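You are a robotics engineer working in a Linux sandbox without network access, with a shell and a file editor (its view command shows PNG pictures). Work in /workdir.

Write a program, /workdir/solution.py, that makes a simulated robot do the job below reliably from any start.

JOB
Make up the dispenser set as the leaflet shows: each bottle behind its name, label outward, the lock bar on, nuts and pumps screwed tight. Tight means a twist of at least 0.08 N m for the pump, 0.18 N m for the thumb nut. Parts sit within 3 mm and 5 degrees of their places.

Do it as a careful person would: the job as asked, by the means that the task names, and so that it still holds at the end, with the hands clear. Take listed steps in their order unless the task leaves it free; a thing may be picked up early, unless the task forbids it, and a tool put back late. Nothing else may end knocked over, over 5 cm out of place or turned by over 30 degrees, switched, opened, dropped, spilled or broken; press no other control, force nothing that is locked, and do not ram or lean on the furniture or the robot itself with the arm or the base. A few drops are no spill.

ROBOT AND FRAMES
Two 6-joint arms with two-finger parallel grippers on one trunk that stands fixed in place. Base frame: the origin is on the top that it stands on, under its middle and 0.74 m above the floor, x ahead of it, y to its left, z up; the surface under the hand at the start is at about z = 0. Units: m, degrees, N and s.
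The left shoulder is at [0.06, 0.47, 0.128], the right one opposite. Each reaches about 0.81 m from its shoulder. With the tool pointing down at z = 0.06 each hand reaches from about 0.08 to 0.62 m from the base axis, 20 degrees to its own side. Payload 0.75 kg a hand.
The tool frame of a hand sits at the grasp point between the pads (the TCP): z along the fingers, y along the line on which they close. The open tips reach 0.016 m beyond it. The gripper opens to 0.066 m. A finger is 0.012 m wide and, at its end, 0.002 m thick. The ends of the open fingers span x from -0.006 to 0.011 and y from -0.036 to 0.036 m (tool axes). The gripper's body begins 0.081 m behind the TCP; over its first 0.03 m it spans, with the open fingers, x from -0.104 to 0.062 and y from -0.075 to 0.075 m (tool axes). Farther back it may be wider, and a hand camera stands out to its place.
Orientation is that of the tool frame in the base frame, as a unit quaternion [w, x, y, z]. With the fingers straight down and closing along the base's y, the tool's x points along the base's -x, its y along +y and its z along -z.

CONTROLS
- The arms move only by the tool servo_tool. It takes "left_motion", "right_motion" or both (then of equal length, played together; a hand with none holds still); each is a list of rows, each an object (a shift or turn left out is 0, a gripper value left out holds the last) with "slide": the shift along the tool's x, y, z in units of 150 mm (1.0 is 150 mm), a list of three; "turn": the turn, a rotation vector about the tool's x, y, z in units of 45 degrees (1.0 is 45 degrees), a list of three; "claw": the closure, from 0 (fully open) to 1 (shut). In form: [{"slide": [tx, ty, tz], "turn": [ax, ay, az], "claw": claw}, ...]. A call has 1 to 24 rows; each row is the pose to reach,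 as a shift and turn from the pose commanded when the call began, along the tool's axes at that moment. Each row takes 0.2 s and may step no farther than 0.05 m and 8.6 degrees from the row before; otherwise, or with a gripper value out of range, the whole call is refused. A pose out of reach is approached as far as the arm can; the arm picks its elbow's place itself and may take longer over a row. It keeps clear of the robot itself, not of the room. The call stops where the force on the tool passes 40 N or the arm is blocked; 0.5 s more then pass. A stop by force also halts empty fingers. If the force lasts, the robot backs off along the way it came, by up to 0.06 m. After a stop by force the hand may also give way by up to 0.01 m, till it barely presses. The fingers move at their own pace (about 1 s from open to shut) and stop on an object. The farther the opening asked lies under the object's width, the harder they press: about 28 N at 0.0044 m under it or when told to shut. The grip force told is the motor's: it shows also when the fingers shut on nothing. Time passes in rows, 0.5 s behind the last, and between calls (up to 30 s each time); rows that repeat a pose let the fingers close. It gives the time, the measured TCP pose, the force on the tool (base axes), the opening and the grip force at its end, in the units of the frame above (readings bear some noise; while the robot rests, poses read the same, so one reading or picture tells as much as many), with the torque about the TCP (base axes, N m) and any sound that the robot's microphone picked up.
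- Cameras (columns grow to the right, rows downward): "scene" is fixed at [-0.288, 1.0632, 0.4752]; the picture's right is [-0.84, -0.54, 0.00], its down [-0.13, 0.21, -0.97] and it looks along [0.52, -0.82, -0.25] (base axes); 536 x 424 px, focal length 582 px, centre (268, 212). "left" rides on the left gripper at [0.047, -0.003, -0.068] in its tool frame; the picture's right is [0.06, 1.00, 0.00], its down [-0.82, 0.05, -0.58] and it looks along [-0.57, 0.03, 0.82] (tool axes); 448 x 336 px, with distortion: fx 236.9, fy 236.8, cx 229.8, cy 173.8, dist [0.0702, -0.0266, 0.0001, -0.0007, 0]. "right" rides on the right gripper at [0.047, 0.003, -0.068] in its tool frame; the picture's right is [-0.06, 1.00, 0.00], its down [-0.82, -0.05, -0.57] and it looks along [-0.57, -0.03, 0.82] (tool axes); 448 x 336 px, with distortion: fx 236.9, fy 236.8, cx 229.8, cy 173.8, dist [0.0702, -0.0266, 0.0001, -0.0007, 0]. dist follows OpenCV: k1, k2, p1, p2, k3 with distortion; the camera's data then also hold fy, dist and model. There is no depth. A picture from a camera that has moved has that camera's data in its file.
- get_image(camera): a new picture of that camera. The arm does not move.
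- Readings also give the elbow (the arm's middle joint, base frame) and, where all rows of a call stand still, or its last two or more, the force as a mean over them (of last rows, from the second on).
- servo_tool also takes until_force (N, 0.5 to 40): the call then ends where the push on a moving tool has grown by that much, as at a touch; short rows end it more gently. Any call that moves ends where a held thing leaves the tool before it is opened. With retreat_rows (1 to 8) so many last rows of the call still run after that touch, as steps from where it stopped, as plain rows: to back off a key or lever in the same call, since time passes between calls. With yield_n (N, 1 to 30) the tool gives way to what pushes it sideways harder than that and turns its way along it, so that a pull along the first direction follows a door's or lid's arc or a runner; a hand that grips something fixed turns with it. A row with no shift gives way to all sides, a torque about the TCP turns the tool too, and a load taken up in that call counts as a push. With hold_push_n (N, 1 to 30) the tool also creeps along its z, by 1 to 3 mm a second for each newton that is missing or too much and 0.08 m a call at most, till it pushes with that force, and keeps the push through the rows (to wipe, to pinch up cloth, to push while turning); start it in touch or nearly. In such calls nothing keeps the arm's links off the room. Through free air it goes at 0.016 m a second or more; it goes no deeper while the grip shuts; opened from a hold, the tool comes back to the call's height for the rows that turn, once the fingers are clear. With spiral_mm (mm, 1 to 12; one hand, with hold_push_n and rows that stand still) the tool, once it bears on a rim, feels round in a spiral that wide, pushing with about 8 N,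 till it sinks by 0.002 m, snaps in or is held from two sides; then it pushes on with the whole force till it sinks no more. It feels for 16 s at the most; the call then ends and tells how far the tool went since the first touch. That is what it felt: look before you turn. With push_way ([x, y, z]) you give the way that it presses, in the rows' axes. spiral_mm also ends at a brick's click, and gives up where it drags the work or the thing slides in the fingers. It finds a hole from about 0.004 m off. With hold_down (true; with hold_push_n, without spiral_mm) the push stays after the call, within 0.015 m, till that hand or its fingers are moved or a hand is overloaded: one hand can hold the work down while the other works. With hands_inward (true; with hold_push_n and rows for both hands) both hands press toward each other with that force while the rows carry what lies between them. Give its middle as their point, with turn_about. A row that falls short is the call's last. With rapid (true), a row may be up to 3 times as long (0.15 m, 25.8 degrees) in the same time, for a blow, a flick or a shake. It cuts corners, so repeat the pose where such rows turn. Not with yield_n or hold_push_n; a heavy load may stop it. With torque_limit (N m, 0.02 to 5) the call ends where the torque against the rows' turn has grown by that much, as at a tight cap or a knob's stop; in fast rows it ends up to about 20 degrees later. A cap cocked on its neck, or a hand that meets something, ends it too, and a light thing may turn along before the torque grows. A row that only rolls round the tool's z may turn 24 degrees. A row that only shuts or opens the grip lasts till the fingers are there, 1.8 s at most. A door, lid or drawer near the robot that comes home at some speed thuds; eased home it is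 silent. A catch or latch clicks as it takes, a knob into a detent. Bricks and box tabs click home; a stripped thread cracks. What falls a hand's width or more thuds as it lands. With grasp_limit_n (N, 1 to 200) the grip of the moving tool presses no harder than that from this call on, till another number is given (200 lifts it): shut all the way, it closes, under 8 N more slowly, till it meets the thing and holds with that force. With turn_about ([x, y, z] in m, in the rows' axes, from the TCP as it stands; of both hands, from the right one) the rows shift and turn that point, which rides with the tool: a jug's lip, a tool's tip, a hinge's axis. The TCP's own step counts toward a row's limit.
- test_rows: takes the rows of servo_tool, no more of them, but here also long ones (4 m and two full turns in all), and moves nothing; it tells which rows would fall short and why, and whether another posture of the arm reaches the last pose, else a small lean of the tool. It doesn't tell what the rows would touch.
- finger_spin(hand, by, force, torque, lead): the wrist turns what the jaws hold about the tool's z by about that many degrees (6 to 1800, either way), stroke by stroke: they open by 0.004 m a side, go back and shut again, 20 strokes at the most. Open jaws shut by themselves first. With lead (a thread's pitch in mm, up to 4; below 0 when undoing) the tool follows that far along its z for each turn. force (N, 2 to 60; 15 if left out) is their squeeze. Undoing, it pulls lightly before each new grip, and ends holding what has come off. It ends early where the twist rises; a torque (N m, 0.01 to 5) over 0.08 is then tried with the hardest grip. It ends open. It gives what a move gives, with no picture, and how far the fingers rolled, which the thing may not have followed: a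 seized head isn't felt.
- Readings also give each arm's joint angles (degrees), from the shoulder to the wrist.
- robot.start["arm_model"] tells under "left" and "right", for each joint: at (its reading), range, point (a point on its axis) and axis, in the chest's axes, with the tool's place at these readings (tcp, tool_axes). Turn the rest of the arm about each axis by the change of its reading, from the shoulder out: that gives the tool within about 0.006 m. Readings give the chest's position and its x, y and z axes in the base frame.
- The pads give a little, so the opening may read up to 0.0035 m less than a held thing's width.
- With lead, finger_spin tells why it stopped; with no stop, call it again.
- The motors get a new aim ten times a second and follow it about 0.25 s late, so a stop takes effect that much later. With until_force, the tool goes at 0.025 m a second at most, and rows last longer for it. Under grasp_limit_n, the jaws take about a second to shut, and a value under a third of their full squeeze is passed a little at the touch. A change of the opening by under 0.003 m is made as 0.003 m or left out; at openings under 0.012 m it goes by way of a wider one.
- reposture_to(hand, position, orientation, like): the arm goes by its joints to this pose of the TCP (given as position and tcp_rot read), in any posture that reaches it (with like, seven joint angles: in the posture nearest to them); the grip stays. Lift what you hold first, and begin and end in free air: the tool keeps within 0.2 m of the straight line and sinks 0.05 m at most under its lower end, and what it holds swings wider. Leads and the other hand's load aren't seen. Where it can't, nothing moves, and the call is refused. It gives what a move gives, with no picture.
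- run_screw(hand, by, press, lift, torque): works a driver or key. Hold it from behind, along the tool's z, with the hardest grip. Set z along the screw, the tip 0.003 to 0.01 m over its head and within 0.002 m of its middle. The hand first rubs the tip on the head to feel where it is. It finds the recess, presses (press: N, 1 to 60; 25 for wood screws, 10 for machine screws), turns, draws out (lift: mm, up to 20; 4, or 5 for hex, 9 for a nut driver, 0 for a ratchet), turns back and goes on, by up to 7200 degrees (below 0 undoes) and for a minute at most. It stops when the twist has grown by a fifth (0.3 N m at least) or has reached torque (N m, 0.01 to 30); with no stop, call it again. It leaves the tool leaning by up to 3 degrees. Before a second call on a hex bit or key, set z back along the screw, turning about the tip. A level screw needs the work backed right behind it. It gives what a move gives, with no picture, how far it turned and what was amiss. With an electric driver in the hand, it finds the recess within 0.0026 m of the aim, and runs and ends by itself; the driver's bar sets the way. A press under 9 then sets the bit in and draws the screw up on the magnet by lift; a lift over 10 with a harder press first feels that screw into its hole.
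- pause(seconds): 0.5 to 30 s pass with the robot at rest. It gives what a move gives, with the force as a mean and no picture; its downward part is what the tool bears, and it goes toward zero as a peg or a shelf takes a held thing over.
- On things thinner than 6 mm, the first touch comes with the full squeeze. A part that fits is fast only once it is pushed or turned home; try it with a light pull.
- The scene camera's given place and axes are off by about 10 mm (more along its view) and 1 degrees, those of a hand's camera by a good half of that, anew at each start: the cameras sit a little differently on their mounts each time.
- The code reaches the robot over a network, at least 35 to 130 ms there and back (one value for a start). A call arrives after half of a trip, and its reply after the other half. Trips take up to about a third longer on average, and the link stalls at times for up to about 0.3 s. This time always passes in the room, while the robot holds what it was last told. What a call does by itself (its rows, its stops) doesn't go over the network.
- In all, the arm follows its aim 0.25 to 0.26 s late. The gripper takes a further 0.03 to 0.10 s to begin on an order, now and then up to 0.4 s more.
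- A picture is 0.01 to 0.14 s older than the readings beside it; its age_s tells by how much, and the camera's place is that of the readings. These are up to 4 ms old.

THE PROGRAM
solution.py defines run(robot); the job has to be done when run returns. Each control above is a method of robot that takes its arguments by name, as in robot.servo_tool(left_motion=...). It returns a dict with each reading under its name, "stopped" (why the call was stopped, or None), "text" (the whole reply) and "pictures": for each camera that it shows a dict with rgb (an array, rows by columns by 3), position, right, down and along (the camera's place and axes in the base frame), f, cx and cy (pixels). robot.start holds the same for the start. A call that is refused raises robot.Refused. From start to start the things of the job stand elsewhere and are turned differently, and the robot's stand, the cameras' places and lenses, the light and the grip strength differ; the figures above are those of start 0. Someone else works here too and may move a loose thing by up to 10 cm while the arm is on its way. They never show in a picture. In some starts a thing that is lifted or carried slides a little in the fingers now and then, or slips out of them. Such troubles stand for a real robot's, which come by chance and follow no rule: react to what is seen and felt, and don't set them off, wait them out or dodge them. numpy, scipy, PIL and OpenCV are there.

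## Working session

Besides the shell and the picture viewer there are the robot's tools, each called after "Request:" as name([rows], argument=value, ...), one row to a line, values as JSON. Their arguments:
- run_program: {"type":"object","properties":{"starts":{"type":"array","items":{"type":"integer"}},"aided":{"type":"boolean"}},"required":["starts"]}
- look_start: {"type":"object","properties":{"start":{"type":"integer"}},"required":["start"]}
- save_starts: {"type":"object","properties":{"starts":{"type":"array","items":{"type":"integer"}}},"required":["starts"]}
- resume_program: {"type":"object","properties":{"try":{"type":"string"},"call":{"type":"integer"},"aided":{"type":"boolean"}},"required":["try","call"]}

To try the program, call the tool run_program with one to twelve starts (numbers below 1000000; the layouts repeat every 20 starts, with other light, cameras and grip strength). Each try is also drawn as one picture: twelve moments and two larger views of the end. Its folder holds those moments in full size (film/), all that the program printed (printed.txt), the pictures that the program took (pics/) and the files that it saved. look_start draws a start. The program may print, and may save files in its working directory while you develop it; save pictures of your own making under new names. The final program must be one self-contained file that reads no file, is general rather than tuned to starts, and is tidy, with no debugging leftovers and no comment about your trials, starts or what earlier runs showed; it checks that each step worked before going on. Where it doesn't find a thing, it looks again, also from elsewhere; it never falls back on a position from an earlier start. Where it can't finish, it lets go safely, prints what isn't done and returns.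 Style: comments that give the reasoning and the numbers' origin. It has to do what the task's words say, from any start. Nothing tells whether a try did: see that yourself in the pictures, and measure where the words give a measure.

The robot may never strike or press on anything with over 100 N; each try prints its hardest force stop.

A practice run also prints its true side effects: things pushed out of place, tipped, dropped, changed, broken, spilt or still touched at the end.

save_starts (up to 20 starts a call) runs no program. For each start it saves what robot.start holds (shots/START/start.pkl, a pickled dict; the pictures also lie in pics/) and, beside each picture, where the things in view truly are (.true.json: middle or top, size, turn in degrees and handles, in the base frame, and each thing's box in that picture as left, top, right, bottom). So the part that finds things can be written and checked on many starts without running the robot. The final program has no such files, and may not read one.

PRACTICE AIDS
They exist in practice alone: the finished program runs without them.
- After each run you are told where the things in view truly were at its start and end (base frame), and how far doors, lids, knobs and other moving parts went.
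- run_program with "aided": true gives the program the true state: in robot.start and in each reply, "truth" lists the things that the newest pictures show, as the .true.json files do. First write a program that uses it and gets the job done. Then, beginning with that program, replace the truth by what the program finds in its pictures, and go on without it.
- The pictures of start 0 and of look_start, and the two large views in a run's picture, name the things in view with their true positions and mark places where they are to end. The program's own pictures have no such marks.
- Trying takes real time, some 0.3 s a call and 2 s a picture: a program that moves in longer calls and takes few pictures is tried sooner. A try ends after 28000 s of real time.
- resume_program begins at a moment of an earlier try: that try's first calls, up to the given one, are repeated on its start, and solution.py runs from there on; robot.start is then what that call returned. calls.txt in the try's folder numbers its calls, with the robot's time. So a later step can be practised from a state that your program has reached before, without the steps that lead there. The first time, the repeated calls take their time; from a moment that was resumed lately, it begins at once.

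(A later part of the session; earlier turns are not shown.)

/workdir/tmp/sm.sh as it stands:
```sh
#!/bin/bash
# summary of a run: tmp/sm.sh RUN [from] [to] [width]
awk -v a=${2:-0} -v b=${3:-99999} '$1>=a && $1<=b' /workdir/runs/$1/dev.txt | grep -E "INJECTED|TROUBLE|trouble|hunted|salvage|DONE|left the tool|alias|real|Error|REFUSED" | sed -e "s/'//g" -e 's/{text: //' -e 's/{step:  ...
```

```bash
cd /workdir && cat dev/s84_hands.py dev/s85_salvage.py dev/s86_bottles.py dev/s88_bar.py
```

```text
# ---------------------------------------------------------------- taking and carrying

def grip_at(x, z, heading, lean=0.0):
    """A hand's pose, in a part's frame, with the point between its pads at x, 0, z."""
    return hand_pose((x, 0, z), heading, lean) @ pose(-PADS)


class Handling(Searching):
    def room(self, thing, at, grip):
        """How much room the open hand has on its way to this grip, with the thing at a pose."""
        T, kind = at @ grip, thing.kind
        tips = TIPS * (1, kind.opening / 2 / MM, 1)
        # The tips may come down flush with the thing's foot; the body has to pass a tray's rim.
        gap = min(carry(T, tips)[:, 2].min() - carry(at, kind.shape.skin)[:, 2].min() + 4 * MM,
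                  carry(T, CORNERS)[:, 2].min() - 15 * MM,
                  hand_clearance(carry(inverse(grip), kind.skin), kind.opening) + 4 * MM)
        if gap < 0:
            return -1.0
        others = carry(inverse(T), self.obstacles(thing))
        return min(gap, *(hand_clearance(others + (0, 0, way), kind.opening) for way in (0, 0.04, 0.08)))

    def reaches(self, arm, T):
        """Whether the arm gets to T from above, with 6 degrees of roll in hand for corrections."""
        way_in = T @ pose((0, 0, -0.08))
        return all(arm.solve(P) is not None for P in (T @ pose(turn=(0, 0, -6 * DEG)), T @ pose(turn=(0, 0, 6 * DEG)),
                                                      arm.eased(way_in), arm.eased(raised(way_in, 0.24))))

    def grasp(self, arm, thing):
        """Shut the fingers; the pads' give makes them read up to 3.5 mm less than the width."""
        arm.set_fingers(0)
        note("gripped", opening=arm.opening, squeeze=arm.squeeze)  #DEV
        if not -4.5 * MM < arm.opening - thing.kind.width < 2 * MM:
            raise Trouble(f"the fingers missed the {thing.name}")

    def pick(self, arm, thing, grip, height, refuge):
        """Take the thing with the hand at grip in its frame, looking twice on the way in, and
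        lift it. If a step fails, it is to be put down at refuge, or (None) where it lay."""
        def short_by(way):
            return arm.eased(thing.pose @ grip @ pose((0, 0, -way)))

        slanting = lean_of(short_by(0)) > 10 * DEG
        above = short_by(0.08) if slanting else arm.eased(raised(short_by(0), self.ceiling(arm)))
        self.travel(arm, above, thing.kind.opening)
        for way in (0.03, 0):
            if not self.track(arm.view(), thing, 0.35):
                raise Trouble(f"the {thing.name} is no longer where it was seen")
            arm.go(short_by(way), pace=0.02)
        lying = thing.pose
        if not thing.touched:
            thing.home, thing.touched = lying, True
        # Small parts are aimed at more finely, as they have to go onto a thread.
        arm.settle(short_by(0), (1.2 if thing.kind.width < 0.04 else 2) * MM)
        self.grasp(arm, thing)
        # The fingers centre the thing between them.
        at = thing.seen_from(arm.hand)
        at[1, 3] -= carry(at @ grip, PINCH)[1]
        thing.put(arm.hand, at, 0)
        arm.held, arm.grasp, arm.refuge = thing, arm.opening, lying if refuge is None else refuge
        self.allow_slide(arm, (1.5, 0.5, 1.5), (4, 6, 4) if slanting else (1.5, 1.5, 2))
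        # Unless it lies on its side, it may stand in a hole, and is drawn out along its axis.
        way = lying[:3, 2] if tilt_of(lying) < 45 * DEG else UP
        arm.go(*(arm.eased(shifted(arm.pose, h * way), carry(at, (0, 0, -h))) for h in (height / 2, height)), pace=0.012)
        self.check_hold(arm)

    def set_down(self, arm, at):
        """Put the held thing down at a pose, let go, and draw the hand back."""
        thing = arm.held
        self.travel(arm, shifted(at, 0.03 * UP) @ inverse(thing.at))
        self.check_hold(arm)
        arm.settle(shifted(at, 0.012 * UP) @ inverse(thing.at), 3 * MM)
        arm.go(shifted(at, -4 * MM * UP) @ inverse(thing.at), pace=0.003)
        self.open_hand(arm, None, thing.kind.opening)
        thing.put(None, at, spread_of((4, 4, 1), 4))

    def open_hand(self, arm, parent, opening):
        """Let go of the held thing, which from now on rides with another frame."""
        arm.relax()
        arm.set_fingers(opening)
        arm.held.attach(parent, spread_of((1, 1, 3), 1))
        arm.held = None
        self.withdraw(arm)

    def withdraw(self, arm):
        """Go up over everything; an open hand first backs out along its fingers."""
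        out = arm.pose @ pose((0, 0, 0 if arm.held or lean_of(arm.pose) < 10 * DEG else -0.06))
        arm.go(arm.eased(out), arm.eased(raised(out, self.ceiling(arm))), pace=0.02)

    def allow_slide(self, arm, shift, turn):
        """The held thing may have moved by so much (mm, degrees; tool axes) between the pads."""
        back = adjoint(inverse(arm.held.at) @ pose(PADS + mm(0, 0, 14)))
        arm.held.loosen(back @ spread_of(shift, turn) @ back.T)

    def check_hold(self, arm):
        """A picture, from which is learnt how the thing sits in the hand by now."""
        thing, view = arm.held, arm.view()
        if arm.opening < arm.grasp - 4 * MM:
            raise Trouble(f"the {thing.name} has slipped out of the fingers")
        self.allow_slide(arm, (0.2, 0.1, 0.3), 0.2)
        fit, steady = self.refit(view, thing), self.belief.cov.copy()
        self.allow_slide(arm, (3, 0.3, 4), (0.7, 6, 1.5))
        slid = self.refit(view, thing)
        note("hold", steady=fit.rating, slid=slid.rating)  #DEV
        if slid.rating > fit.rating + 0.04:
            fit = slid
        else:
            self.belief.cov = steady
        self.track(view, thing, 0.35, fit)
        return view

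    def hand_for(self, arm, goal, height=0.0, pivot=(0, 0, 0)):
        """The hand's pose that puts what it holds so high over a pose on the stand. If the
        hand has to lean for its reach, it does so about a pivot on the thing."""
        T = self.stand.pose @ shifted(goal, height * UP) @ inverse(arm.held.at)
        return arm.eased(T, carry(arm.held.at, pivot))

    def watch(self, arm):
        """Put the other hand where its camera sees the stand and the work from the side."""
        other = self.other(arm)
        across = wrap(yaw_of(self.stand.pose), np.pi) - other.sign * 90 * DEG
        for T in self.vantages(other, carry(self.stand.pose, (0, 0, 0.1)), across, 0.3, 35 * DEG):
            return self.cross(other, T)

    def measure(self, arm):
        """Look, with the other hand too if it is watching, and tell how far the held thing's
        feet are from their places (stand axes)."""
        thing, other = arm.held, self.other(arm)
        arm.hand.loosen(spread_of(0.7, 0.2))    # in touch, the arm bends more than it reads
        seen = self.track_stand(self.check_hold(arm))
        if not other.parked:
            view = other.view()
            for hull in finger_hulls(arm.opening):
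                view.cover(carry(arm.hand.seen_from(other.camera), hull))
            seen |= self.track_stand(view)
            self.track(view, thing)
        if not seen:
            raise Trouble("the stand is no longer where it was seen")
        return self.astray(thing)

    def astray(self, thing):
        off = carry(thing.seen_from(self.stand), thing.kind.feet) - carry(thing.goal, thing.kind.feet)
        note("measure", off=(off * 1000).round(1), turn=(six(thing.seen_from(self.stand) @ inverse(thing.goal))[3:] / DEG).round(1))  #DEV
        return off

    def bring(self, arm, height):
        """Carry the held thing to this height over its place."""
        self.travel(arm, self.hand_for(arm, arm.held.goal, height))
        self.watch(arm)
        self.measure(arm)

    def enter(self, arm, hover, rim, bevel, radii, twist=0.0):
        """Get the held thing past a rim that lies so far over its place. It will not slide
        on the flat, but off a bevel it does when stirred. So it is set down, and lifted
        again with a better aim unless it has landed within the bevel's width."""
        thing = arm.held
        # On touching, the soft arm splays outward by about 1 mm.
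        splay = unit((self.stand.pose @ thing.goal)[:2, 3] - arm.joints.shoulder[:2])
        allowance = -1 * MM * splay @ self.stand.pose[:2, :3]
        for attempt in range(10):
            aim = shifted(thing.goal, allowance * (1, 1, 0))
            arm.go(self.hand_for(arm, aim, hover + 4 * MM), pace=0.008)
            self.measure(arm)
            arm.settle(self.hand_for(arm, aim, hover), 1 * MM, carry(thing.at, thing.kind.feet), 5)
            arm.go(self.hand_for(arm, aim, rim - 5 * MM), pace=0.002)
            off = landing = self.measure(arm)
            if off[:, 2].max() > rim - 5 * MM and np.abs(off[:, :2]).max() < bevel:
                arm.stir(radii, 6 * MM, twist)
                off = self.measure(arm)
            if off[:, 2].max() < rim - 5 * MM and np.abs(off[:, :2]).max() < 4 * MM:
                return
            allowance = np.clip(allowance - 0.6 * landing.mean(0), -4 * MM, 4 * MM)
        raise Trouble(f"the {thing.name} does not go in")

    def seat(self, arm):
        """Lower what has entered to its place; stirring frees it where it binds."""
        arm.go(self.hand_for(arm, arm.held.goal, -2 * MM), pace=0.004)
        for _ in range(4):
            if self.measure(arm)[:, 2].max() < 2.5 * MM:
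                return
            arm.stir((3 * MM, 2 * MM), 4 * MM)
        raise Trouble(f"the {arm.held.name} does not go right down")

    def release(self, arm, opening):
        """Let go of what stands on the stand by now, go straight up, and look at it."""
        thing = arm.held
        self.open_hand(arm, self.stand, opening)
        arm.hand.loosen(WANDER)
        self.stand.loosen(NUDGE)
        seen = False
        for view in (self.other(arm).view(), arm.view()):
            seen |= self.track_stand(view) and self.track(view, thing)
        if not seen or not self.sits(thing):
            raise Trouble(f"the {thing.name} does not sit in its place")

    def sits(self, thing):
        """Whether a bottle or the bar is in its place; pockets and studs leave it under 1 mm of play."""
        turned = six(inverse(thing.goal) @ thing.seen_from(self.stand))[3:]
        return (np.abs(self.astray(thing)) < mm(4, 4, 3)).all() and length(turned) < 6 * DEG


# ---------------------------------------------------------------- fallen parts
# A part on its side is taken with the hand slanting one way, and stood up with the
# hand slanting the other way. One that is upside down is first laid on its side.

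class Salvage(Handling):
    def __init__(self, robot):
        super().__init__(robot)
        self.dice = np.random.default_rng(0)

    def slanting_grips(self, thing):
        """The ways to take a part as it lies, the best first: arm, grip, and the grip's lean on the part."""
        kind, found = thing.kind, []
        sides = {BOTTLE: HEADINGS[::6], BAR: HEADINGS[::12]}.get(kind, HEADINGS)
        for x, side, lean in itertools.product(BAR_GRIPS if kind is BAR else [0], sides, range(-175, 180, 10)):
            grip = hand_pose((x, 0, kind.waist), side, lean * DEG) @ pose(-PINCH)
            T = thing.pose @ grip
            if lean_of(T) < 56 * DEG and abs(T[2, 1]) < 0.5:
                room = self.room(thing, thing.pose, grip)
                # Level fingers and a small lean on the part are best. A little chance
                # makes a second try go differently from a failed one.
                merit = min(room / MM, 8) - 6 * abs(T[2, 1]) - 0.05 * abs(lean) + self.dice.random()
                found += [(merit - 2 * arm.overreach(T), arm, grip, lean * DEG)
                          for arm in self.arms if room > -2 * MM and self.reaches(arm, T)]
        return [way[1:] for way in sorted(found, key=lambda way: -way[0])]

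    def free_spots(self, thing):
        """Places to leave a part at, each with the room round it: where it came from, and
        the roomiest ones on the bare top in the left arm's reach."""
        others = self.obstacles(thing)

        def room(spot, points):
            return np.linalg.norm(points[:, :2] - spot[:2], axis=1).min(initial=1.0)

        spots = [np.array([x, y, 0]) for x in np.arange(0.14, 0.47, 0.04) for y in np.arange(0.02, 0.19, 0.02)]
        spots = [(spot, min(room(spot, others), room(spot, self.trays) + 5 * MM)) for spot in spots
                 if self.left.overreach(hand_pose(spot + 0.1 * UP, 0)) < -0.02]
        spots = sorted(spots, key=lambda spot: -min(spot[1], room(spot[0], others) / 2))[:12:2]
        if thing.kind is PUMP or thing.home is None:
            return spots
        return [(thing.home[:3, 3], room(thing.home[:3, 3], others))] + spots

    def placings(self, thing, grip, lean, standing, spots):
        """Poses in which a part so held may be left, standing or on its side."""
        if thing.kind is BAR:
            yield from (thing.home @ pose(turn=yaw * UP) for yaw in (0, np.pi) if standing and thing.home is not None)
            return
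        if thing.kind is PUMP and standing:
            neck = self.stand.pose @ shifted(thing.goal, NECK_RIM * UP)
            yield from (neck @ pose(turn=yaw * UP) for yaw in HEADINGS if abs(lean) < 66 * DEG)
            return
        lean -= 0 if standing else np.sign(lean) * 90 * DEG
        # A nut rights itself from 35 degrees, so it may be let go before it is quite round.
        leans = [lean - np.sign(lean) * short * DEG for short in ((0, 10, 20) if thing.kind is NUT else (0,))]
        for lean, (spot, room), heading in itertools.product(leans, spots, HEADINGS[::2]):
            at = hand_pose((0, 0, 0), heading, lean) @ inverse(grip)
            skin = carry(at, thing.kind.skin[::3])
            middle = (skin.min(0) + skin.max(0)) / 2
            # Laid across the arm's line, it can be taken again from either end.
            across = abs(np.sin(heading - self.outward(self.left, spot))) > 0.7
            fits = np.linalg.norm((skin - middle)[:, :2], axis=1).max() + 8 * MM < room
            if abs(lean) < 60 * DEG and fits and (standing or across):
                yield shifted(at, spot - np.r_[middle[:2], skin[:, 2].min()])

    def salvage(self, thing):
        """Move a part that cannot be taken as usual, if possible to stand where it can."""
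        ways, spots = self.slanting_grips(thing), self.free_spots(thing)
        for standing, (arm, grip, lean) in itertools.product((True, False), ways):
            for at in self.placings(thing, grip, lean, standing, spots):
                if self.room(thing, at, grip) > 3 * MM and self.reaches(arm, at @ grip):
                    note("salvage", side=arm.side, lean=float(lean / DEG), hand=thing.pose @ grip, to=at, then=at @ grip, room=self.room(thing, thing.pose, grip), ways=len(ways))  #DEV
                    self.pick(arm, thing, grip, 0.03, at)
                    return self.set_down(arm, at)
        raise Trouble(f"there is no way to take the {thing.name}")

    def take(self, thing, arms, grips, height=0.03, refuge=None):
        """Lift the thing with the first arm and grip that can also bring it to its goal."""
        goal = self.stand.pose @ thing.goal
        for arm, grip in itertools.product(arms, grips):
            if (lean_of(thing.pose @ grip) < 35 * DEG and self.room(thing, thing.pose, grip) > 2 * MM
                    and self.reaches(arm, thing.pose @ grip) and self.reaches(arm, arm.eased(goal @ grip))):
                self.pick(arm, thing, grip, height, refuge)
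                return arm
        self.salvage(thing)
        raise Trouble(f"the {thing.name} had to be moved first")


# ---------------------------------------------------------------- names and bottles

NAME_PLATE = np.array(list(itertools.product(range(-24, 25, 3), (-40,), (14, 17, 20, 23, 26)))) * MM
LABEL = np.array([[(x, -24, z) for x in range(-13, 14, 2)] for z in range(42, 76)]) * MM
LETTERS = 0.12      # a line of letters is darker than the paper by over this share


class BottleWork(Salvage):
    def read_names(self):
        """Find the side that bears the names. Each name's plate has its bottle's colour."""
        stand = self.stand
        for lean, arm in itertools.product((25, 35, 15), self.arms):
            view = self.look_at(arm, stand.middle, -arm.sign * 90 * DEG, 0.25, lean * DEG)
            if view is None or not self.track_stand(view):
                continue
            if arm.camera.seen_from(stand)[1, 3] > 0:
                stand.turn(np.pi)
            # The top's glow tints this face, so the plates are compared with the wood
            # beside them: green is about 0.15 less red, orange 0.25 more.
            at = stand.seen_from(arm.camera)
            *plates, wood = [view.redness(carry(at, NAME_PLATE + (x, 0, 0))) for x in (-PITCH, 0, PITCH, 0.11)]
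            note("names", plates=np.array(plates) - wood)  #DEV
            green, orange = np.argmin(plates), np.argmax(plates)
            if plates[green] < wood - 0.06 and plates[orange] > wood + 0.08:
                for bottle, k in zip(self.bottles, (green, 3 - green - orange, orange)):
                    bottle.goal = pose(((k - 1) * PITCH, 0, POCKET_FLOOR))
                return
        raise Trouble("the names on the stand were not found")

    def lettering(self, view, bottle):
        """For each face in sight, by its turn from the front: how much darker the line
        of the name (0.058 m up) is than the blank lines over and under it."""
        at, screens, found = bottle.seen_from(view.arm.camera), Group(self.screens(bottle)), {}
        eye = inverse(at)[:3, 3]
        for turn in np.arange(4) * np.pi / 2:
            face = upright(0, 0, 0, turn)
            points = carry(face, LABEL)
            pixels, shown = view.in_view(carry(at, points))
            shown &= ~screens.hides(eye, points.reshape(-1, 3)).reshape(shown.shape)
            columns = shown.all(0)
            slant = -unit(eye - points.mean((0, 1))) @ face[:3, 1]
            if slant < 0.12 or columns.mean() < 0.5:
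                continue
            lines = cv2.remap(view.tones[..., 0].copy(), pixels.astype(np.float32), None, cv2.INTER_LINEAR)
            lines = np.convolve(lines[:, columns].mean(1), np.ones(3) / 3, "valid")
            darker = max(1 - lines[k] / min(lines[:k].max(), lines[k:].max()) for k in range(10, 22))
            if darker > LETTERS or slant > 0.3:     # at a glance, letters may blur away
                found[turn] = darker
        note("lettering", name=bottle.name, faces={round(t / DEG): round(float(v), 3) for t, v in found.items()})  #DEV
        return found

    def find_label(self, bottle):
        """By how much the label is turned from the bottle's front. The faces are looked at one
        by one, till it is seen or three are blank; the first is the one nearest to the arm."""
        faces, turns = {}, np.arange(4) * np.pi / 2
        facing = yaw_of(bottle.pose) + np.pi / 2       # the heading from which its front is seen
        if bottle.parent is None:
            turns = sorted(turns, key=lambda turn: abs(wrap(facing + turn - np.pi / 8)))
        for turn, lean in itertools.product(turns, (8, 25)):
            if turn in faces:
                continue
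            view = self.peer(bottle.middle, facing + turn, 0.26, lean * DEG)
            if view is not None and self.track(view, bottle, 0.4):
                faces.update(self.lettering(view, bottle))
            if max(faces.values(), default=0) > LETTERS:
                return max(faces, key=faces.get)
        if len(faces) == 3:
            return next(turn for turn in turns if turn not in faces)
        raise Trouble(f"the label of the {bottle.name} was not found")

    def set_bottle(self, bottle):
        self.locate(self.left, bottle, self.bottles)
        if tilt_of(bottle.pose) < 35 * DEG:
            bottle.turn(self.find_label(bottle))
        if not self.sits(bottle):
            # The tips go 0.018 m under the shoulder, no more, so as to fit between two bottles.
            # Looking across the stand, the camera sees it on both sides of the bottle.
            grips = [grip_at(0, BOTTLE_SHOULDER - 2 * MM, h * DEG) for h in (90, -90, 0, 180)]
            arm = self.take(bottle, self.arms, grips)
            self.bring(arm, 0.06)
            self.enter(arm, 28 * MM, DECK - POCKET_FLOOR, 2.2 * MM, (6 * MM, 3 * MM))
            self.seat(arm)
            self.release(arm, 55 * MM)
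            if self.find_label(bottle) != 0:
                raise Trouble(f"the label of the {bottle.name} does not face outward")
        self.join(bottle)


# ---------------------------------------------------------------- the lock bar

class BarWork(BottleWork):
    def set_bar(self):
        bar = self.bar
        bar.goal = pose((0, 0, BAR_SEAT))
        self.locate(self.right, bar, [self.rack, bar, *self.pumps])
        if abs(wrap(yaw_of(bar.pose) - yaw_of(self.stand.pose))) > 90 * DEG:
            bar.turn(np.pi)
        if not self.sits(bar):
            # The tips end flush with its underside, where they will come between two bottles.
            grips = [grip_at(x, 16 * MM, h * DEG) for x in BAR_GRIPS for h in (0, 180)]
            grips.sort(key=lambda g: (-min(self.clearance(bar.pose @ g, BAR.opening, bar), 8 * MM),
                                      (bar.pose @ g)[0, 0] > 0))
            arm = self.take(bar, self.arms[::-1], grips)
            self.bring(arm, 0.05)
            # The necks stand 0.027 m over its seat and guide it to the studs.
            self.enter(arm, 34 * MM, STUD_TIP - BAR_SEAT, 4 * MM, (3 * MM, 2 * MM), 1 * DEG)
            self.seat(arm)
            self.release(arm, BAR.opening)
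        self.join(bar)
```

```bash
cd /workdir && cat dev/s90_nuts.py dev/s95_job.py; cat dev/e16.py; cat dev/devlog.py
```

```text
# ---------------------------------------------------------------- nuts and pumps

class Thread:
    """How a part screws on (mm). It rests at rim over its place when it misses the
    thread's end, and at start when it has dropped onto the thread."""

    def __init__(self, lead, start, rim, tight):
        self.lead, self.start, self.rim = mm(lead, start, rim)
        self.tight = tight                          # N m, as the task asks
        self.turn = 2 * np.pi * start / lead        # from start to tight


THREADS = {NUT: Thread(lead=1, start=6, rim=12, tight=0.18),
           PUMP: Thread(lead=4, start=8, rim=NECK_RIM / MM, tight=0.08)}
PUMP_SEAT = 120.5 * MM
PUMP_TOP = 39.5 * MM
# Grips on the roll's axis. A nut carried by its upper 8 mm stays upright when it is
# pushed from below; turning is done with the tips 5 mm over the part's foot.
CARRY_GRIP = mm(0, 0, 26)
TURN_GRIP = mm(0, 0, 21)
ROLL_FRICTION = 0.14    # N m; the most that the last joint reads when it turns freely


class ScrewWork(BarWork):
    def hang_on(self, arm):
        """Drop the held part onto its thread, and let go. There is under 1 mm of play, less
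        than the arm can aim, so the part is set on the rim and feels its way round."""
        thing, thread = arm.held, THREADS[arm.held.kind]
        for _ in range(4):
            arm.go(self.hand_for(arm, thing.goal, thread.rim + 20 * MM), pace=0.005)
            arm.settle(self.hand_for(arm, thing.goal, thread.rim + 20 * MM), 3 * MM, height=4 * MM)
            self.measure(arm)
            arm.settle(self.hand_for(arm, thing.goal, thread.rim + 8 * MM), 1 * MM, [thing.at[:3, 3]], 5)
            arm.go(self.hand_for(arm, thing.goal, thread.rim), pace=0.002)
            if length(self.measure(arm)[0, :2]) < 3.5 * MM:
                # A harder push than 2 N would tip the part between the fingertips.
                arm.call("servo_tool", **{arm.side + "_motion": [{}] * 4}, hold_push_n=2, spiral_mm=3)
                self.measure(arm)       # a part that has tipped takes two looks to follow
                off = self.measure(arm)[0]
                if off[2] < (thread.start + thread.rim) / 2 and length(off[:2]) < 4.5 * MM and tilt_of(thing.pose) < 12 * DEG:
                    arm.relax()
                    arm.set_fingers(thing.kind.opening)
                    arm.held, thing.turned = None, 0.0
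                    return self.on_thread(thing, yaw_of(thing.pose))
            arm.relax()
            arm.go(shifted(arm.pose, 0.025 * UP), pace=0.003)
            self.measure(arm)
            if tilt_of(DOWN @ thing.at) > 6 * DEG:
                break
        raise Trouble(f"the {thing.name} does not go onto its thread")

    def on_thread(self, thing, yaw):
        """Note the part as upright, with this yaw, and as high as its turns put it."""
        thread = THREADS[thing.kind]
        height = (self.stand.pose @ thing.goal)[2, 3] + thread.start * max(0, 1 - thing.turned / thread.turn)
        at = inverse(self.stand.pose) @ upright(*thing.pose[:2, 3], height, yaw)
        thing.put(self.stand, at, spread_of(1, (0.5, 0.5, 3)))

    def rise_over(self, arm, pump):
        """Lift the open fingers clear of the nozzle, which they would turn back with them."""
        T = arm.eased(raised(arm.pose, pump.pose[2, 3] + PUMP_TOP + 0.03))     # the tips 0.014 m over it
        arm.go(T, pace=0.012)
        arm.settle(T, 8 * MM, height=5 * MM)

    def turn_back(self, arm, thing, low):
        """Turn the open hand back about the part, as far as the angle low allows."""
        if thing.kind is NUT:
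            return arm.roll(low - arm.rolled)
        # The nozzle has to lie between the fingers, one way or the other.
        heading = heading_of(-arm.pose[:3, 0])
        turn = low + (arm.rolled + heading - heading_of(thing.pose[:3, 1]) - low) % np.pi - arm.rolled
        self.rise_over(arm, thing)
        arm.roll(turn)
        arm.go(hand_pose(thing.pose[:3, 3] + TURN_GRIP + 5 * MM * UP, heading - turn), pace=0.008)

    def centre_on(self, arm, thing, point=(0, 0, 0)):
        """Centre this point of the hand on the part by eye, and shut the fingers."""
        thing.loosen(spread_of((2, 2, 1), 0))   # what counts here is its place from the hand
        self.track(arm.view(), thing, 0.4)
        T = hand_pose(thing.pose[:3, 3] + TURN_GRIP, heading_of(-arm.pose[:3, 0])) @ pose(-np.array(point))
        arm.settle(T, 1.2 * MM, tries=5, height=2 * MM)
        self.grasp(arm, thing)

    def turn_on(self, arm, thing, angle, pace, **options):
        """Turn the gripped part. The hand goes down with the thread, or it would draw a bottle up."""
        before = arm.rolled
        reply = arm.roll(angle, pace, THREADS[thing.kind].lead * angle / (2 * np.pi), **options)
        thing.turned += arm.rolled - before
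        self.on_thread(thing, yaw_of(thing.pose) - (arm.rolled - before))
        note("stroke", by=(arm.rolled - before) / DEG, total=thing.turned / DEG, torque=reply[arm.side + "_wrist_torque"][2], opening=arm.opening)  #DEV
        return reply[arm.side + "_wrist_torque"][2], reply["stopped"]

    def stroke(self, arm, thing, high, free):
        """Turn up to the angle high, and tell whether the twist rose on the way. A stop comes a
        row or two late, so the last 60 degrees go slowly. free collects the idle torques."""
        thread = THREADS[thing.kind]
        while high - arm.rolled > 15 * DEG:
            fast = thread.turn - 60 * DEG - thing.turned
            angle, pace = (fast, 12 * DEG) if fast > 15 * DEG else (65 * DEG, 3 * DEG)
            torque, stopped = self.turn_on(arm, thing, min(angle, high - arm.rolled), pace, torque_limit=0.07)
            if stopped or torque > np.median(free or [ROLL_FRICTION]) + 0.06:
                return True
            free.append(torque)
        return False

    def tighten(self, arm, thing, friction):
        """Turn on in steps of 3 degrees, and tell whether the twist reached what is asked. It goes
        on to twice that, or till the pads have slid for 9 degrees: sliding, they roll off the part."""
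        tight, twists = THREADS[thing.kind].tight, [0.0]
        self.centre_on(arm, thing, PADS)
        while len(twists) < 12 and max(twists) < 2 * tight and sum(np.array(twists) > 0.8 * tight) < 4:
            twists.append(self.turn_on(arm, thing, 3 * DEG, 3 * DEG)[0] - friction)
        note("tighten", twists=np.array(twists), friction=float(friction))  #DEV
        return max(twists) > tight

    def screw(self, arm, thing):
        """Run the part down its thread stroke by stroke, and tighten it."""
        thread, free = THREADS[thing.kind], []
        low, high = arm.roll_range()
        high -= 35 * DEG        # kept in hand for tightening
        note("range", low=low / DEG, high=high / DEG)  #DEV
        for _ in range(int(1.5 * thread.turn / min(high - low, np.pi)) + 3):
            self.turn_back(arm, thing, low)
            self.centre_on(arm, thing)
            risen = self.stroke(arm, thing, high, free)
            self.stand.loosen(NUDGE)
            arm.set_fingers(thing.kind.opening)
            if not risen:
                continue
            tight = self.tighten(arm, thing, np.median(free or [ROLL_FRICTION]))
            if tight and thing.turned < 0.75 * thread.turn:     # it has jammed askew: undo it and start anew
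                self.turn_on(arm, thing, low - arm.rolled, 12 * DEG)
                thing.turned, tight = max(0, thing.turned), False
            arm.set_fingers(thing.kind.opening)
            if tight:
                note("screwed", total=thing.turned / DEG)  #DEV
                thing.goal = upright(*thing.goal[:3, 3], yaw_of(thing.at))
                self.join(thing)
                return self.withdraw(arm)
        thing.turned = None
        raise Trouble(f"the {thing.name} turns without getting tight")

    def return_to(self, arm, thing):
        """Come back with the open hand to a part that is already on its thread."""
        heading = self.outward(arm, thing.middle)
        if thing.kind is PUMP:
            heading += wrap(heading_of(thing.pose[:3, 1]) - heading, np.pi)
        T = hand_pose(thing.pose[:3, 3] + TURN_GRIP, heading)
        self.travel(arm, arm.eased(raised(T, self.ceiling(arm))), thing.kind.opening)
        view = arm.view()
        if not self.track_stand(view) or not self.track(view, thing, 0.4):
            if thing.turned < np.pi:        # so far it could still come off
                thing.turned = None
            raise Trouble(f"the {thing.name} is no longer where it was seen")
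        arm.go(hand_pose(thing.pose[:3, 3] + TURN_GRIP + 5 * MM * UP, heading), pace=0.008)

    def set_nut(self, nut, end):
        arm = self.left
        if nut.turned is None:
            nut.goal = pose((end, 0, BAR_SEAT + BAR_THICKNESS))
            self.locate(arm, nut, self.nuts)
            outward = self.outward(arm, nut.middle) - yaw_of(nut.pose)
            self.take(nut, [arm], [hand_pose(CARRY_GRIP, outward + turn) for turn in sorted(wrap(HEADINGS), key=abs)])
            # It is put on with the camera looking across the stand, which then shows on both sides.
            across = wrap(yaw_of(self.stand.pose), np.pi) - 90 * DEG - yaw_of(self.stand.pose)
            nut.goal = upright(*nut.goal[:3, 3], across - heading_of(-nut.at[0, :3]))
            self.travel(arm, self.hand_for(arm, nut.goal, 0.04))
            self.measure(arm)
            self.hang_on(arm)
        else:
            self.return_to(arm, nut)
        self.screw(arm, nut)

    def find_nozzle(self, view, pump):
        """Turn the pump's frame to where the picture shows all three edges of its nozzle."""
        def clearness(at):
            edges = [view.visible_edges(edge, at, 1.5)[1:] for edge in NOZZLE]
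            return np.prod([view.steps(*edge, 2)[1].max(1).mean() if len(edge[0]) > 2 else 0 for edge in edges])

        turns = np.arange(0, 360, 4) * DEG
        scores = np.array([clearness(pump.seen_from(view.arm.camera) @ upright(0, 0, 0, turn)) for turn in turns])
        best = turns[scores.argmax()]
        rival = scores[np.abs(wrap(turns - best)) > 20 * DEG].max()
        note("nozzle", turn=best / DEG, best=float(scores.max()), other=float(rival))  #DEV
        pump.turn(best)
        pump.loosen(spread_of(0, (0, 0, 4)))
        return scores.max() > max(0.6, 1.15 * rival)

    def aim_nozzle(self, pump):
        """Look straight down on a standing pump, which shows where its nozzle points."""
        for heading in (0, 90, -60):
            view = self.peer(carry(pump.pose, mm(0, 0, 30)), heading * DEG, 0.14, -10 * DEG)
            pump.loosen(spread_of((3, 3, 1), (0.5, 0.5, 3)))
            if view is None:
                continue
            seen = self.track(view, pump, 0.4) if pump.turned is None else self.track_stand(view)
            if seen and self.find_nozzle(view, pump):
                self.track(view, pump)
                return
        raise Trouble("it cannot be seen where a pump's nozzle points")

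    def feed_tube(self, arm, goal):
        """Lower the held pump's tube through the neck, whose bore leaves it 5 mm of play."""
        pump = arm.held

        def at(height):     # of the collar over the neck
            return self.hand_for(arm, goal, NECK_RIM + height, (0, 0, -min(height, TUBE)))

        self.travel(arm, at(TUBE + 0.02))
        if tilt_of(DOWN @ pump.at) > 10 * DEG:      # the collar may then hide the tube from this hand
            self.watch(arm)
        for _ in range(4):
            self.measure(arm)
            arm.settle(at(TUBE + 0.011), 1.5 * MM, [carry(pump.at, (0, 0, -TUBE))])
            self.measure(arm)
            off = carry(pump.seen_from(self.stand), (0, 0, -TUBE)) - goal[:3, 3]
            if length(off[:2]) < 2.5 * MM:
                return arm.go(at(TUBE), at(0.06), at(0.04), pace=0.005)
        raise Trouble("the pump's tube cannot be brought over the neck")

    def set_down(self, arm, at):
        """A pump cannot stand on the top; it is left standing in its bottle's neck."""
        pump = arm.held
        if pump.kind is not PUMP or tilt_of(at) > 45 * DEG:
            return super().set_down(arm, at)
        goal = upright(*pump.goal[:3, 3], yaw_of(at) - yaw_of(self.stand.pose))
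        self.feed_tube(arm, goal)
        self.measure(arm)
        arm.go(self.hand_for(arm, goal, NECK_RIM), pace=0.004)
        if (np.abs(self.measure(arm)[0]) > mm(8, 8, 22)).any():
            raise Trouble("the pump's tube has missed the neck")
        self.open_hand(arm, None, PUMP.opening)

    def set_pump(self, pump, bottle):
        arm = self.right
        if pump.turned is None:
            # It gets tight after two whole turns, so put on facing front it ends as in the leaflet.
            pump.goal = pose((bottle.goal[0, 3], 0, PUMP_SEAT))
            self.locate(arm, pump, [self.rack, *self.pumps])
            if tilt_of(pump.pose) < 20 * DEG:
                self.aim_nozzle(pump)
            in_neck = (np.abs(self.astray(pump)[0]) < mm(10, 10, 25)).all()
            grips = [hand_pose(TURN_GRIP, h * DEG) for h in (90, -90)]
            grips.sort(key=lambda grip: (self.stand.pose @ pump.goal @ grip)[1, 0])
            self.take(pump, [arm], grips, 0.02 if in_neck else TUBE + 0.01, self.stand.pose @ pump.goal)
            if not in_neck:
                self.feed_tube(arm, pump.goal)
            self.hang_on(arm)
        else:
            self.aim_nozzle(pump)
            self.return_to(arm, pump)
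        self.screw(arm, pump)


# ---------------------------------------------------------------- the job

class Job(ScrewWork):
    def raise_hands(self):
        """Note what has been lost, let go of what is fixed, and go up."""
        for arm in self.arms:
            if arm.held or arm.squeeze > 5:
                arm.relax()
            if arm.held and arm.opening < arm.grasp - 4 * MM:
                arm.held.attach(None, 0)
                arm.held.known, arm.held = False, None
            if arm.squeeze > 5 and not arm.held:
                arm.set_fingers(min(GAPE, arm.opening + 14 * MM))
            if arm.pose[2, 3] < self.ceiling(arm) - 0.015:
                self.withdraw(arm)

    def recover(self):
        """After a trouble: see where the stand is by now, and get both hands free."""
        self.raise_hands()
        if self.stand.known:
            self.survey_stand(self.right if self.left.held else self.left, self.stand.middle, 1)
        for arm in self.arms:
            if arm.held:
                self.set_down(arm, arm.refuge)

    def persist(self, step, *details):
        """Do a step, and try it again as long as that may help."""
        for attempt in range(10):
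            try:
                if attempt:
                    self.recover()
                    # The hands can lean to make up for 0.01 m; the bar covers the posts.
                    if self.bottles[0].goal is not None and not self.bar.placed and self.spare_reach(self.stand.pose) < -0.01:
                        self.bring_stand()
                return step(*details)
            except Trouble as trouble:
                note("TROUBLE", text=str(trouble))  #DEV
                problem = trouble
        raise problem

    def place_stand(self):
        for arm, near in ((self.left, np.array([0.37, 0.03, 0])), (self.right, None)):
            self.survey_stand(arm, self.stand.middle if self.stand.known else near, 3)
        self.bring_stand()

    def steps(self):
        """The leaflet's steps in their order, each with what is done after it."""
        for arm in self.arms:
            yield f"finding the {arm.side} camera", self.calibrate, arm
        yield "bringing the stand within reach", self.place_stand
        yield "reading the names", self.read_names
        for bottle in self.bottles:
            yield f"the {bottle.name}", self.set_bottle, bottle
        yield "the lock bar", self.set_bar
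        for nut, end, which in zip(self.nuts, (-POST, POST), ("first", "second")):
            yield f"the {which} thumb nut", self.set_nut, nut, end
        for pump, bottle in zip(self.pumps, self.bottles):
            yield f"the pump of the {bottle.name}", self.set_pump, pump, bottle


def run(robot):
    job = Job(robot)
    steps = list(job.steps())
    try:
        while steps:
            job.persist(*steps[0][1:])
            note("DONE", step=steps[0][0])  #DEV
            steps.pop(0)
        print("The dispenser set is made up.")
    except Trouble as trouble:
        print(f"Gave up, as {trouble}. Not done: {', '.join(step[0] for step in steps)}.")
    try:
        job.raise_hands()
        for arm in job.arms:
            if arm.held:
                job.set_down(arm, arm.refuge)
            if not arm.parked:
                job.park(arm)
    except Trouble as trouble:
        print(f"The hands are not clear, as {trouble}.")


# ---- injected drops: every part is let go once, at a random point of its first carry
_play, _pick = Arm.play_rows, Handling.pick
_inject = dict(rng=None, done=set(), left=None, kinds=(BOTTLE, BAR, NUT, PUMP), share=1.0)


def _pick_hook(self, arm, thing, *a):
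    if _inject['rng'] is None:
        _inject['rng'] = np.random.default_rng(int(abs(arm.robot.start['left_position'][0]) * 1e4) + _SEED)
    _inject['left'] = None
    if id(thing) not in _inject['done'] and thing.kind in _inject['kinds']:
        _inject['done'].add(id(thing))
        way = length((self.stand.pose @ thing.goal)[:2, 3] - thing.pose[:2, 3]) + (0.24 if thing.kind in (BOTTLE, NUT, BAR) else 0.26)
        _inject['left'] = _inject['rng'].uniform(0.01, way)
    return _pick(self, arm, thing, *a)


def _play_hook(self, poses, aim, opening=None, **options):
    if self.held and _inject['left'] is not None and opening is None:
        at = self.joints.forward(self.aim)[0][:3, 3]
        for k, T in enumerate(poses):
            _inject['left'] -= length(T[:3, 3] - at); at = T[:3, 3]
            if _inject['left'] < 0:
                _inject['left'] = None
                k = max(k - 1, 0); first = k // 24 * 24
                if first:
                    _play(self, poses[:first], self.joints.backward(poses[first - 1], self.joints.angles))
                part = poses[first:k + 3][:24]
                plain = self.call
                def call(control, **o):
                    for r in o[self.side + '_motion'][k - first:]:
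                        r['claw'] = float(max(0, 1 - (self.opening + 0.012) / GAPE))
                    return plain(control, **o)
                self.call = call
                try:
                    _play(self, part, self.joints.backward(part[-1], self.joints.angles))
                finally:
                    del self.call
                say('INJECTED DROP', self.held.name, _p(self.held.pose))
                self.aim, self.adrift = self.joints.angles + self.hanging(self.joints.angles), True
                self.relax()
                reply = _play(self, [self.joints.forward(self.aim)[0]], self.aim, 0)
                reply['halted'] = 'injected'
                return reply
    return _play(self, poses, aim, opening, **options)


Arm.play_rows, Handling.pick = _play_hook, _pick_hook
_SEED = 0


# ================================================================ DEV ONLY
import pickle, time, os
class _Dev:
    views=[]; log=[]; scene=None; calls=0; replies=[]; truth={}; lines=[]
def _f(v,k=1): return '['+' '.join('%.1f'%(x*k) for x in np.ravel(v))+']'
def _p(T): return '%s yaw %.1f tilt %.1f'%(_f(T[:3,3],1000),yaw_of(T)/DEG,min(tilt_of(T),np.pi-tilt_of(T))/DEG)
def say(*a): _Dev.lines.append('%3d '%_Dev.calls+' '.join(str(x) for x in a))
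def _flush(view):
    if getattr(view,'drawn',None) is None: return
    s=2; im=cv2.resize(((view.rgb[:,:,::-1]/255.)**.7*255).astype(np.uint8),None,fx=s,fy=s,interpolation=cv2.INTER_CUBIC)
    for i,(px,col,text) in enumerate(view.drawn):
        for p in px: cv2.circle(im,tuple(np.rint(((p+.5)*s-.5)*16).astype(int)),18,col,-1,cv2.LINE_AA,4)
        cv2.putText(im,text,(4,im.shape[0]-8-24*i),0,.7,col,2)
    cv2.putText(im,str(view.call)+' '+view.arm.side,(4,24),0,.8,(0,255,255),2)
    cv2.imwrite('v%03d.jpg'%view.call,im,[1,88])
def note(what,**k):
    if what=='try': return
    if what=='scene': _Dev.scene=k['scene']
    elif what=='view':
        for v in _Dev.views: _flush(v)
        v=k['view']; v.drawn=[]; v.call=_Dev.calls or (0 if v.arm.side=='left' else 999); _Dev.views=[v]
    elif what=='fit':
        v,f=k['view'],k['fit']
        if f is None: say('  ',k['name'],'NOT FOUND'); v.drawn.append(([],(0,0,255),k['name']+' none')); return
        free=v.free
        if k['name']=='fingers': v.free=v.whole
        px=v.visible_edges(k['shape'],f.at)[1]; v.free=free
        text='%s r%.2f m%.2f n%d c%.2f s%.0f'%(k['name'],getattr(f,'rating',f.match),f.match,f.count,getattr(f,'share',0),getattr(f,'surprise',0))
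        v.drawn.append((px,((0,255,0),(255,255,0),(255,0,255))[len(v.drawn)%3] if k['ok'] else (0,0,255),text))
        t=k.get('thing'); extra=''
        if t is not None:
            extra=_p(v.pose@f.at) if t.parent is None or t.parent not in (v.arm.hand,) else 'in hand '+_f(six(DOWN@v.arm.camera.at@f.at)/[MM,MM,MM,DEG,DEG,DEG])
        say('  ',v.arm.side[0],'OK ' if k['ok'] else 'BAD',text,extra)
        _Dev.log.append(dict(call=v.call,name=k['name'],side=v.arm.side,at=f.at,info=f.info,ok=k['ok'],angles=v.arm.joints.angles.copy(),opening=v.arm.opening,mount=v.arm.camera.at.copy(),match=f.match,
            held=v.arm.held.name if v.arm.held else None,zeros=v.arm.joints.zeros.copy(),world=None if t is None else t.pose,inhand=t is not None and t.parent is v.arm.hand,placed=t is not None and t.parent is _Dev.scene.stand))
    elif what=='examine':
        t=k['thing']; say('   examine',t.name,_p(t.pose),' '.join('r%.2f/v%.1f'%(f.rating,f.shown) for f in k['fits']))
        if k['fits']: v,f=k['views'][0],k['fits'][0]; v.drawn.append((v.visible_edges(f.shape,f.at)[1],(0,255,0) if f.rating>.48 else (0,0,255),'%s r%.2f'%(t.name,f.rating)))
    elif what=='go':
        d=k['at'][:3,3]-k['T'][:3,3]; r=_Dev.replies[-1][2]
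        say(k['side'][0],'go',_f(k['T'][:3,3],1000),'hd %.0f lean %.0f'%(heading_of(-k['T'][:3,0])/DEG,180-tilt_of(k['T'])/DEG),'off',_f(d,1000),_f(six(k['at']@inverse(k['T']))[3:]/DEG),'F',_f(r[k['side']+'_wrist_force']),'lag',_f((k['arm'].aim-k['arm'].joints.angles)/DEG),'mv',_f((k['arm'].joints.angles-k['before'])/DEG),k['stopped'] or '')
    else: say(what,{a:(_p(b) if getattr(b,'shape',0)==(4,4) else np.round(b,4).tolist() if isinstance(b,(np.ndarray,float)) else b) for a,b in k.items()})
class _Recorder:
    def __init__(s,robot): s._r=robot; s.start=robot.start; s.Refused=robot.Refused; _Dev.replies.append(('start',{},s._strip(robot.start)))
    def _strip(s,r):
        r=dict(r); r['pictures']={c:{a:b for a,b in p.items() if a!='rgb'} for c,p in (r.get('pictures') or {}).items()}; return r
    def __getattr__(s,name):
        def call(**k):
            _Dev.calls+=1
            try: r=getattr(s._r,name)(**k)
            except s.Refused as e:
                _Dev.replies.append((name,k,str(e))); say('REFUSED',name,str(e)[:300]); raise
            _Dev.replies.append((name,k,s._strip(r)))
            if name not in('get_image',) and (name!='servo_tool' or len(k)>1 or r['stopped']):
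                t=r['text']; own=[l for l in t.split('\n') if not l.startswith(('left_','right_','chest','time_s','left joints','right joints'))]
                say('CALL',name,{a:b for a,b in k.items() if 'motion' not in a},'t',r.get('time_s'),' | '.join(own)[:600])
            return r
        return call
_run=run
def run(robot):
    t0=time.time()
    try: _run(_Recorder(robot))
    except BaseException:
        import traceback; say(traceback.format_exc()); raise
    finally:
        for v in _Dev.views: _flush(v)
        if _Dev.scene:
            for a in _Dev.scene.arms: say(a.side,'zeros',_f(a.joints.zeros/DEG),'mount',_f((a.camera.at-a.told_mount)[:3,3],1000),'sag',_f(a.sag/DEG))
            for t in _Dev.scene.things:
                if t.known: say(t.name,_p(t.pose))
        say('real',round(time.time()-t0),'cpu',round(time.process_time()))
        open('dev.txt','w').write('\n'.join(_Dev.lines)+'\n'); pickle.dump(dict(replies=_Dev.replies,log=_Dev.log),open('log.pkl','wb'))
```

```bash
cd /workdir && ls runs | tail -5 && tmp/sm.sh 049_start100 690 760 220 | grep -v alias | head -80
```

```text
048_start106
048_start13
048_start14
049_start100
049_start102
706 INJECTED DROP pump [280.9 -128.1 231.5] yaw -29.4 tilt 1.9
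721 hunted pump, at: [245.1 -87.8 16.0] yaw -131.1 tilt 88.1}
721 salvage {side: right, lean: 125.0, hand: [242.7 -84.8 27.4] yaw -46.7 tilt 37.0, to: [226.2 192.7 17.4] yaw 150.0 tilt 90.0, then: [228.2 196.3 28.6] yaw -120.0 tilt 35.0, room: 0.011, ways: 39}
733 TROUBLE the right hand cannot reach [0.229 0.197 0.06 ]}
739 TROUBLE the right hand cannot reach [0.229 0.197 0.06 ]}
743 TROUBLE the right hand cannot reach [0.229 0.197 0.06 ]}
747 TROUBLE the right hand cannot reach [0.229 0.197 0.06 ]}
751 TROUBLE the right hand cannot reach [0.229 0.197 0.06 ]}
755 TROUBLE the right hand cannot reach [0.229 0.197 0.06 ]}
759 TROUBLE the right hand cannot reach [0.229 0.197 0.06 ]}
```

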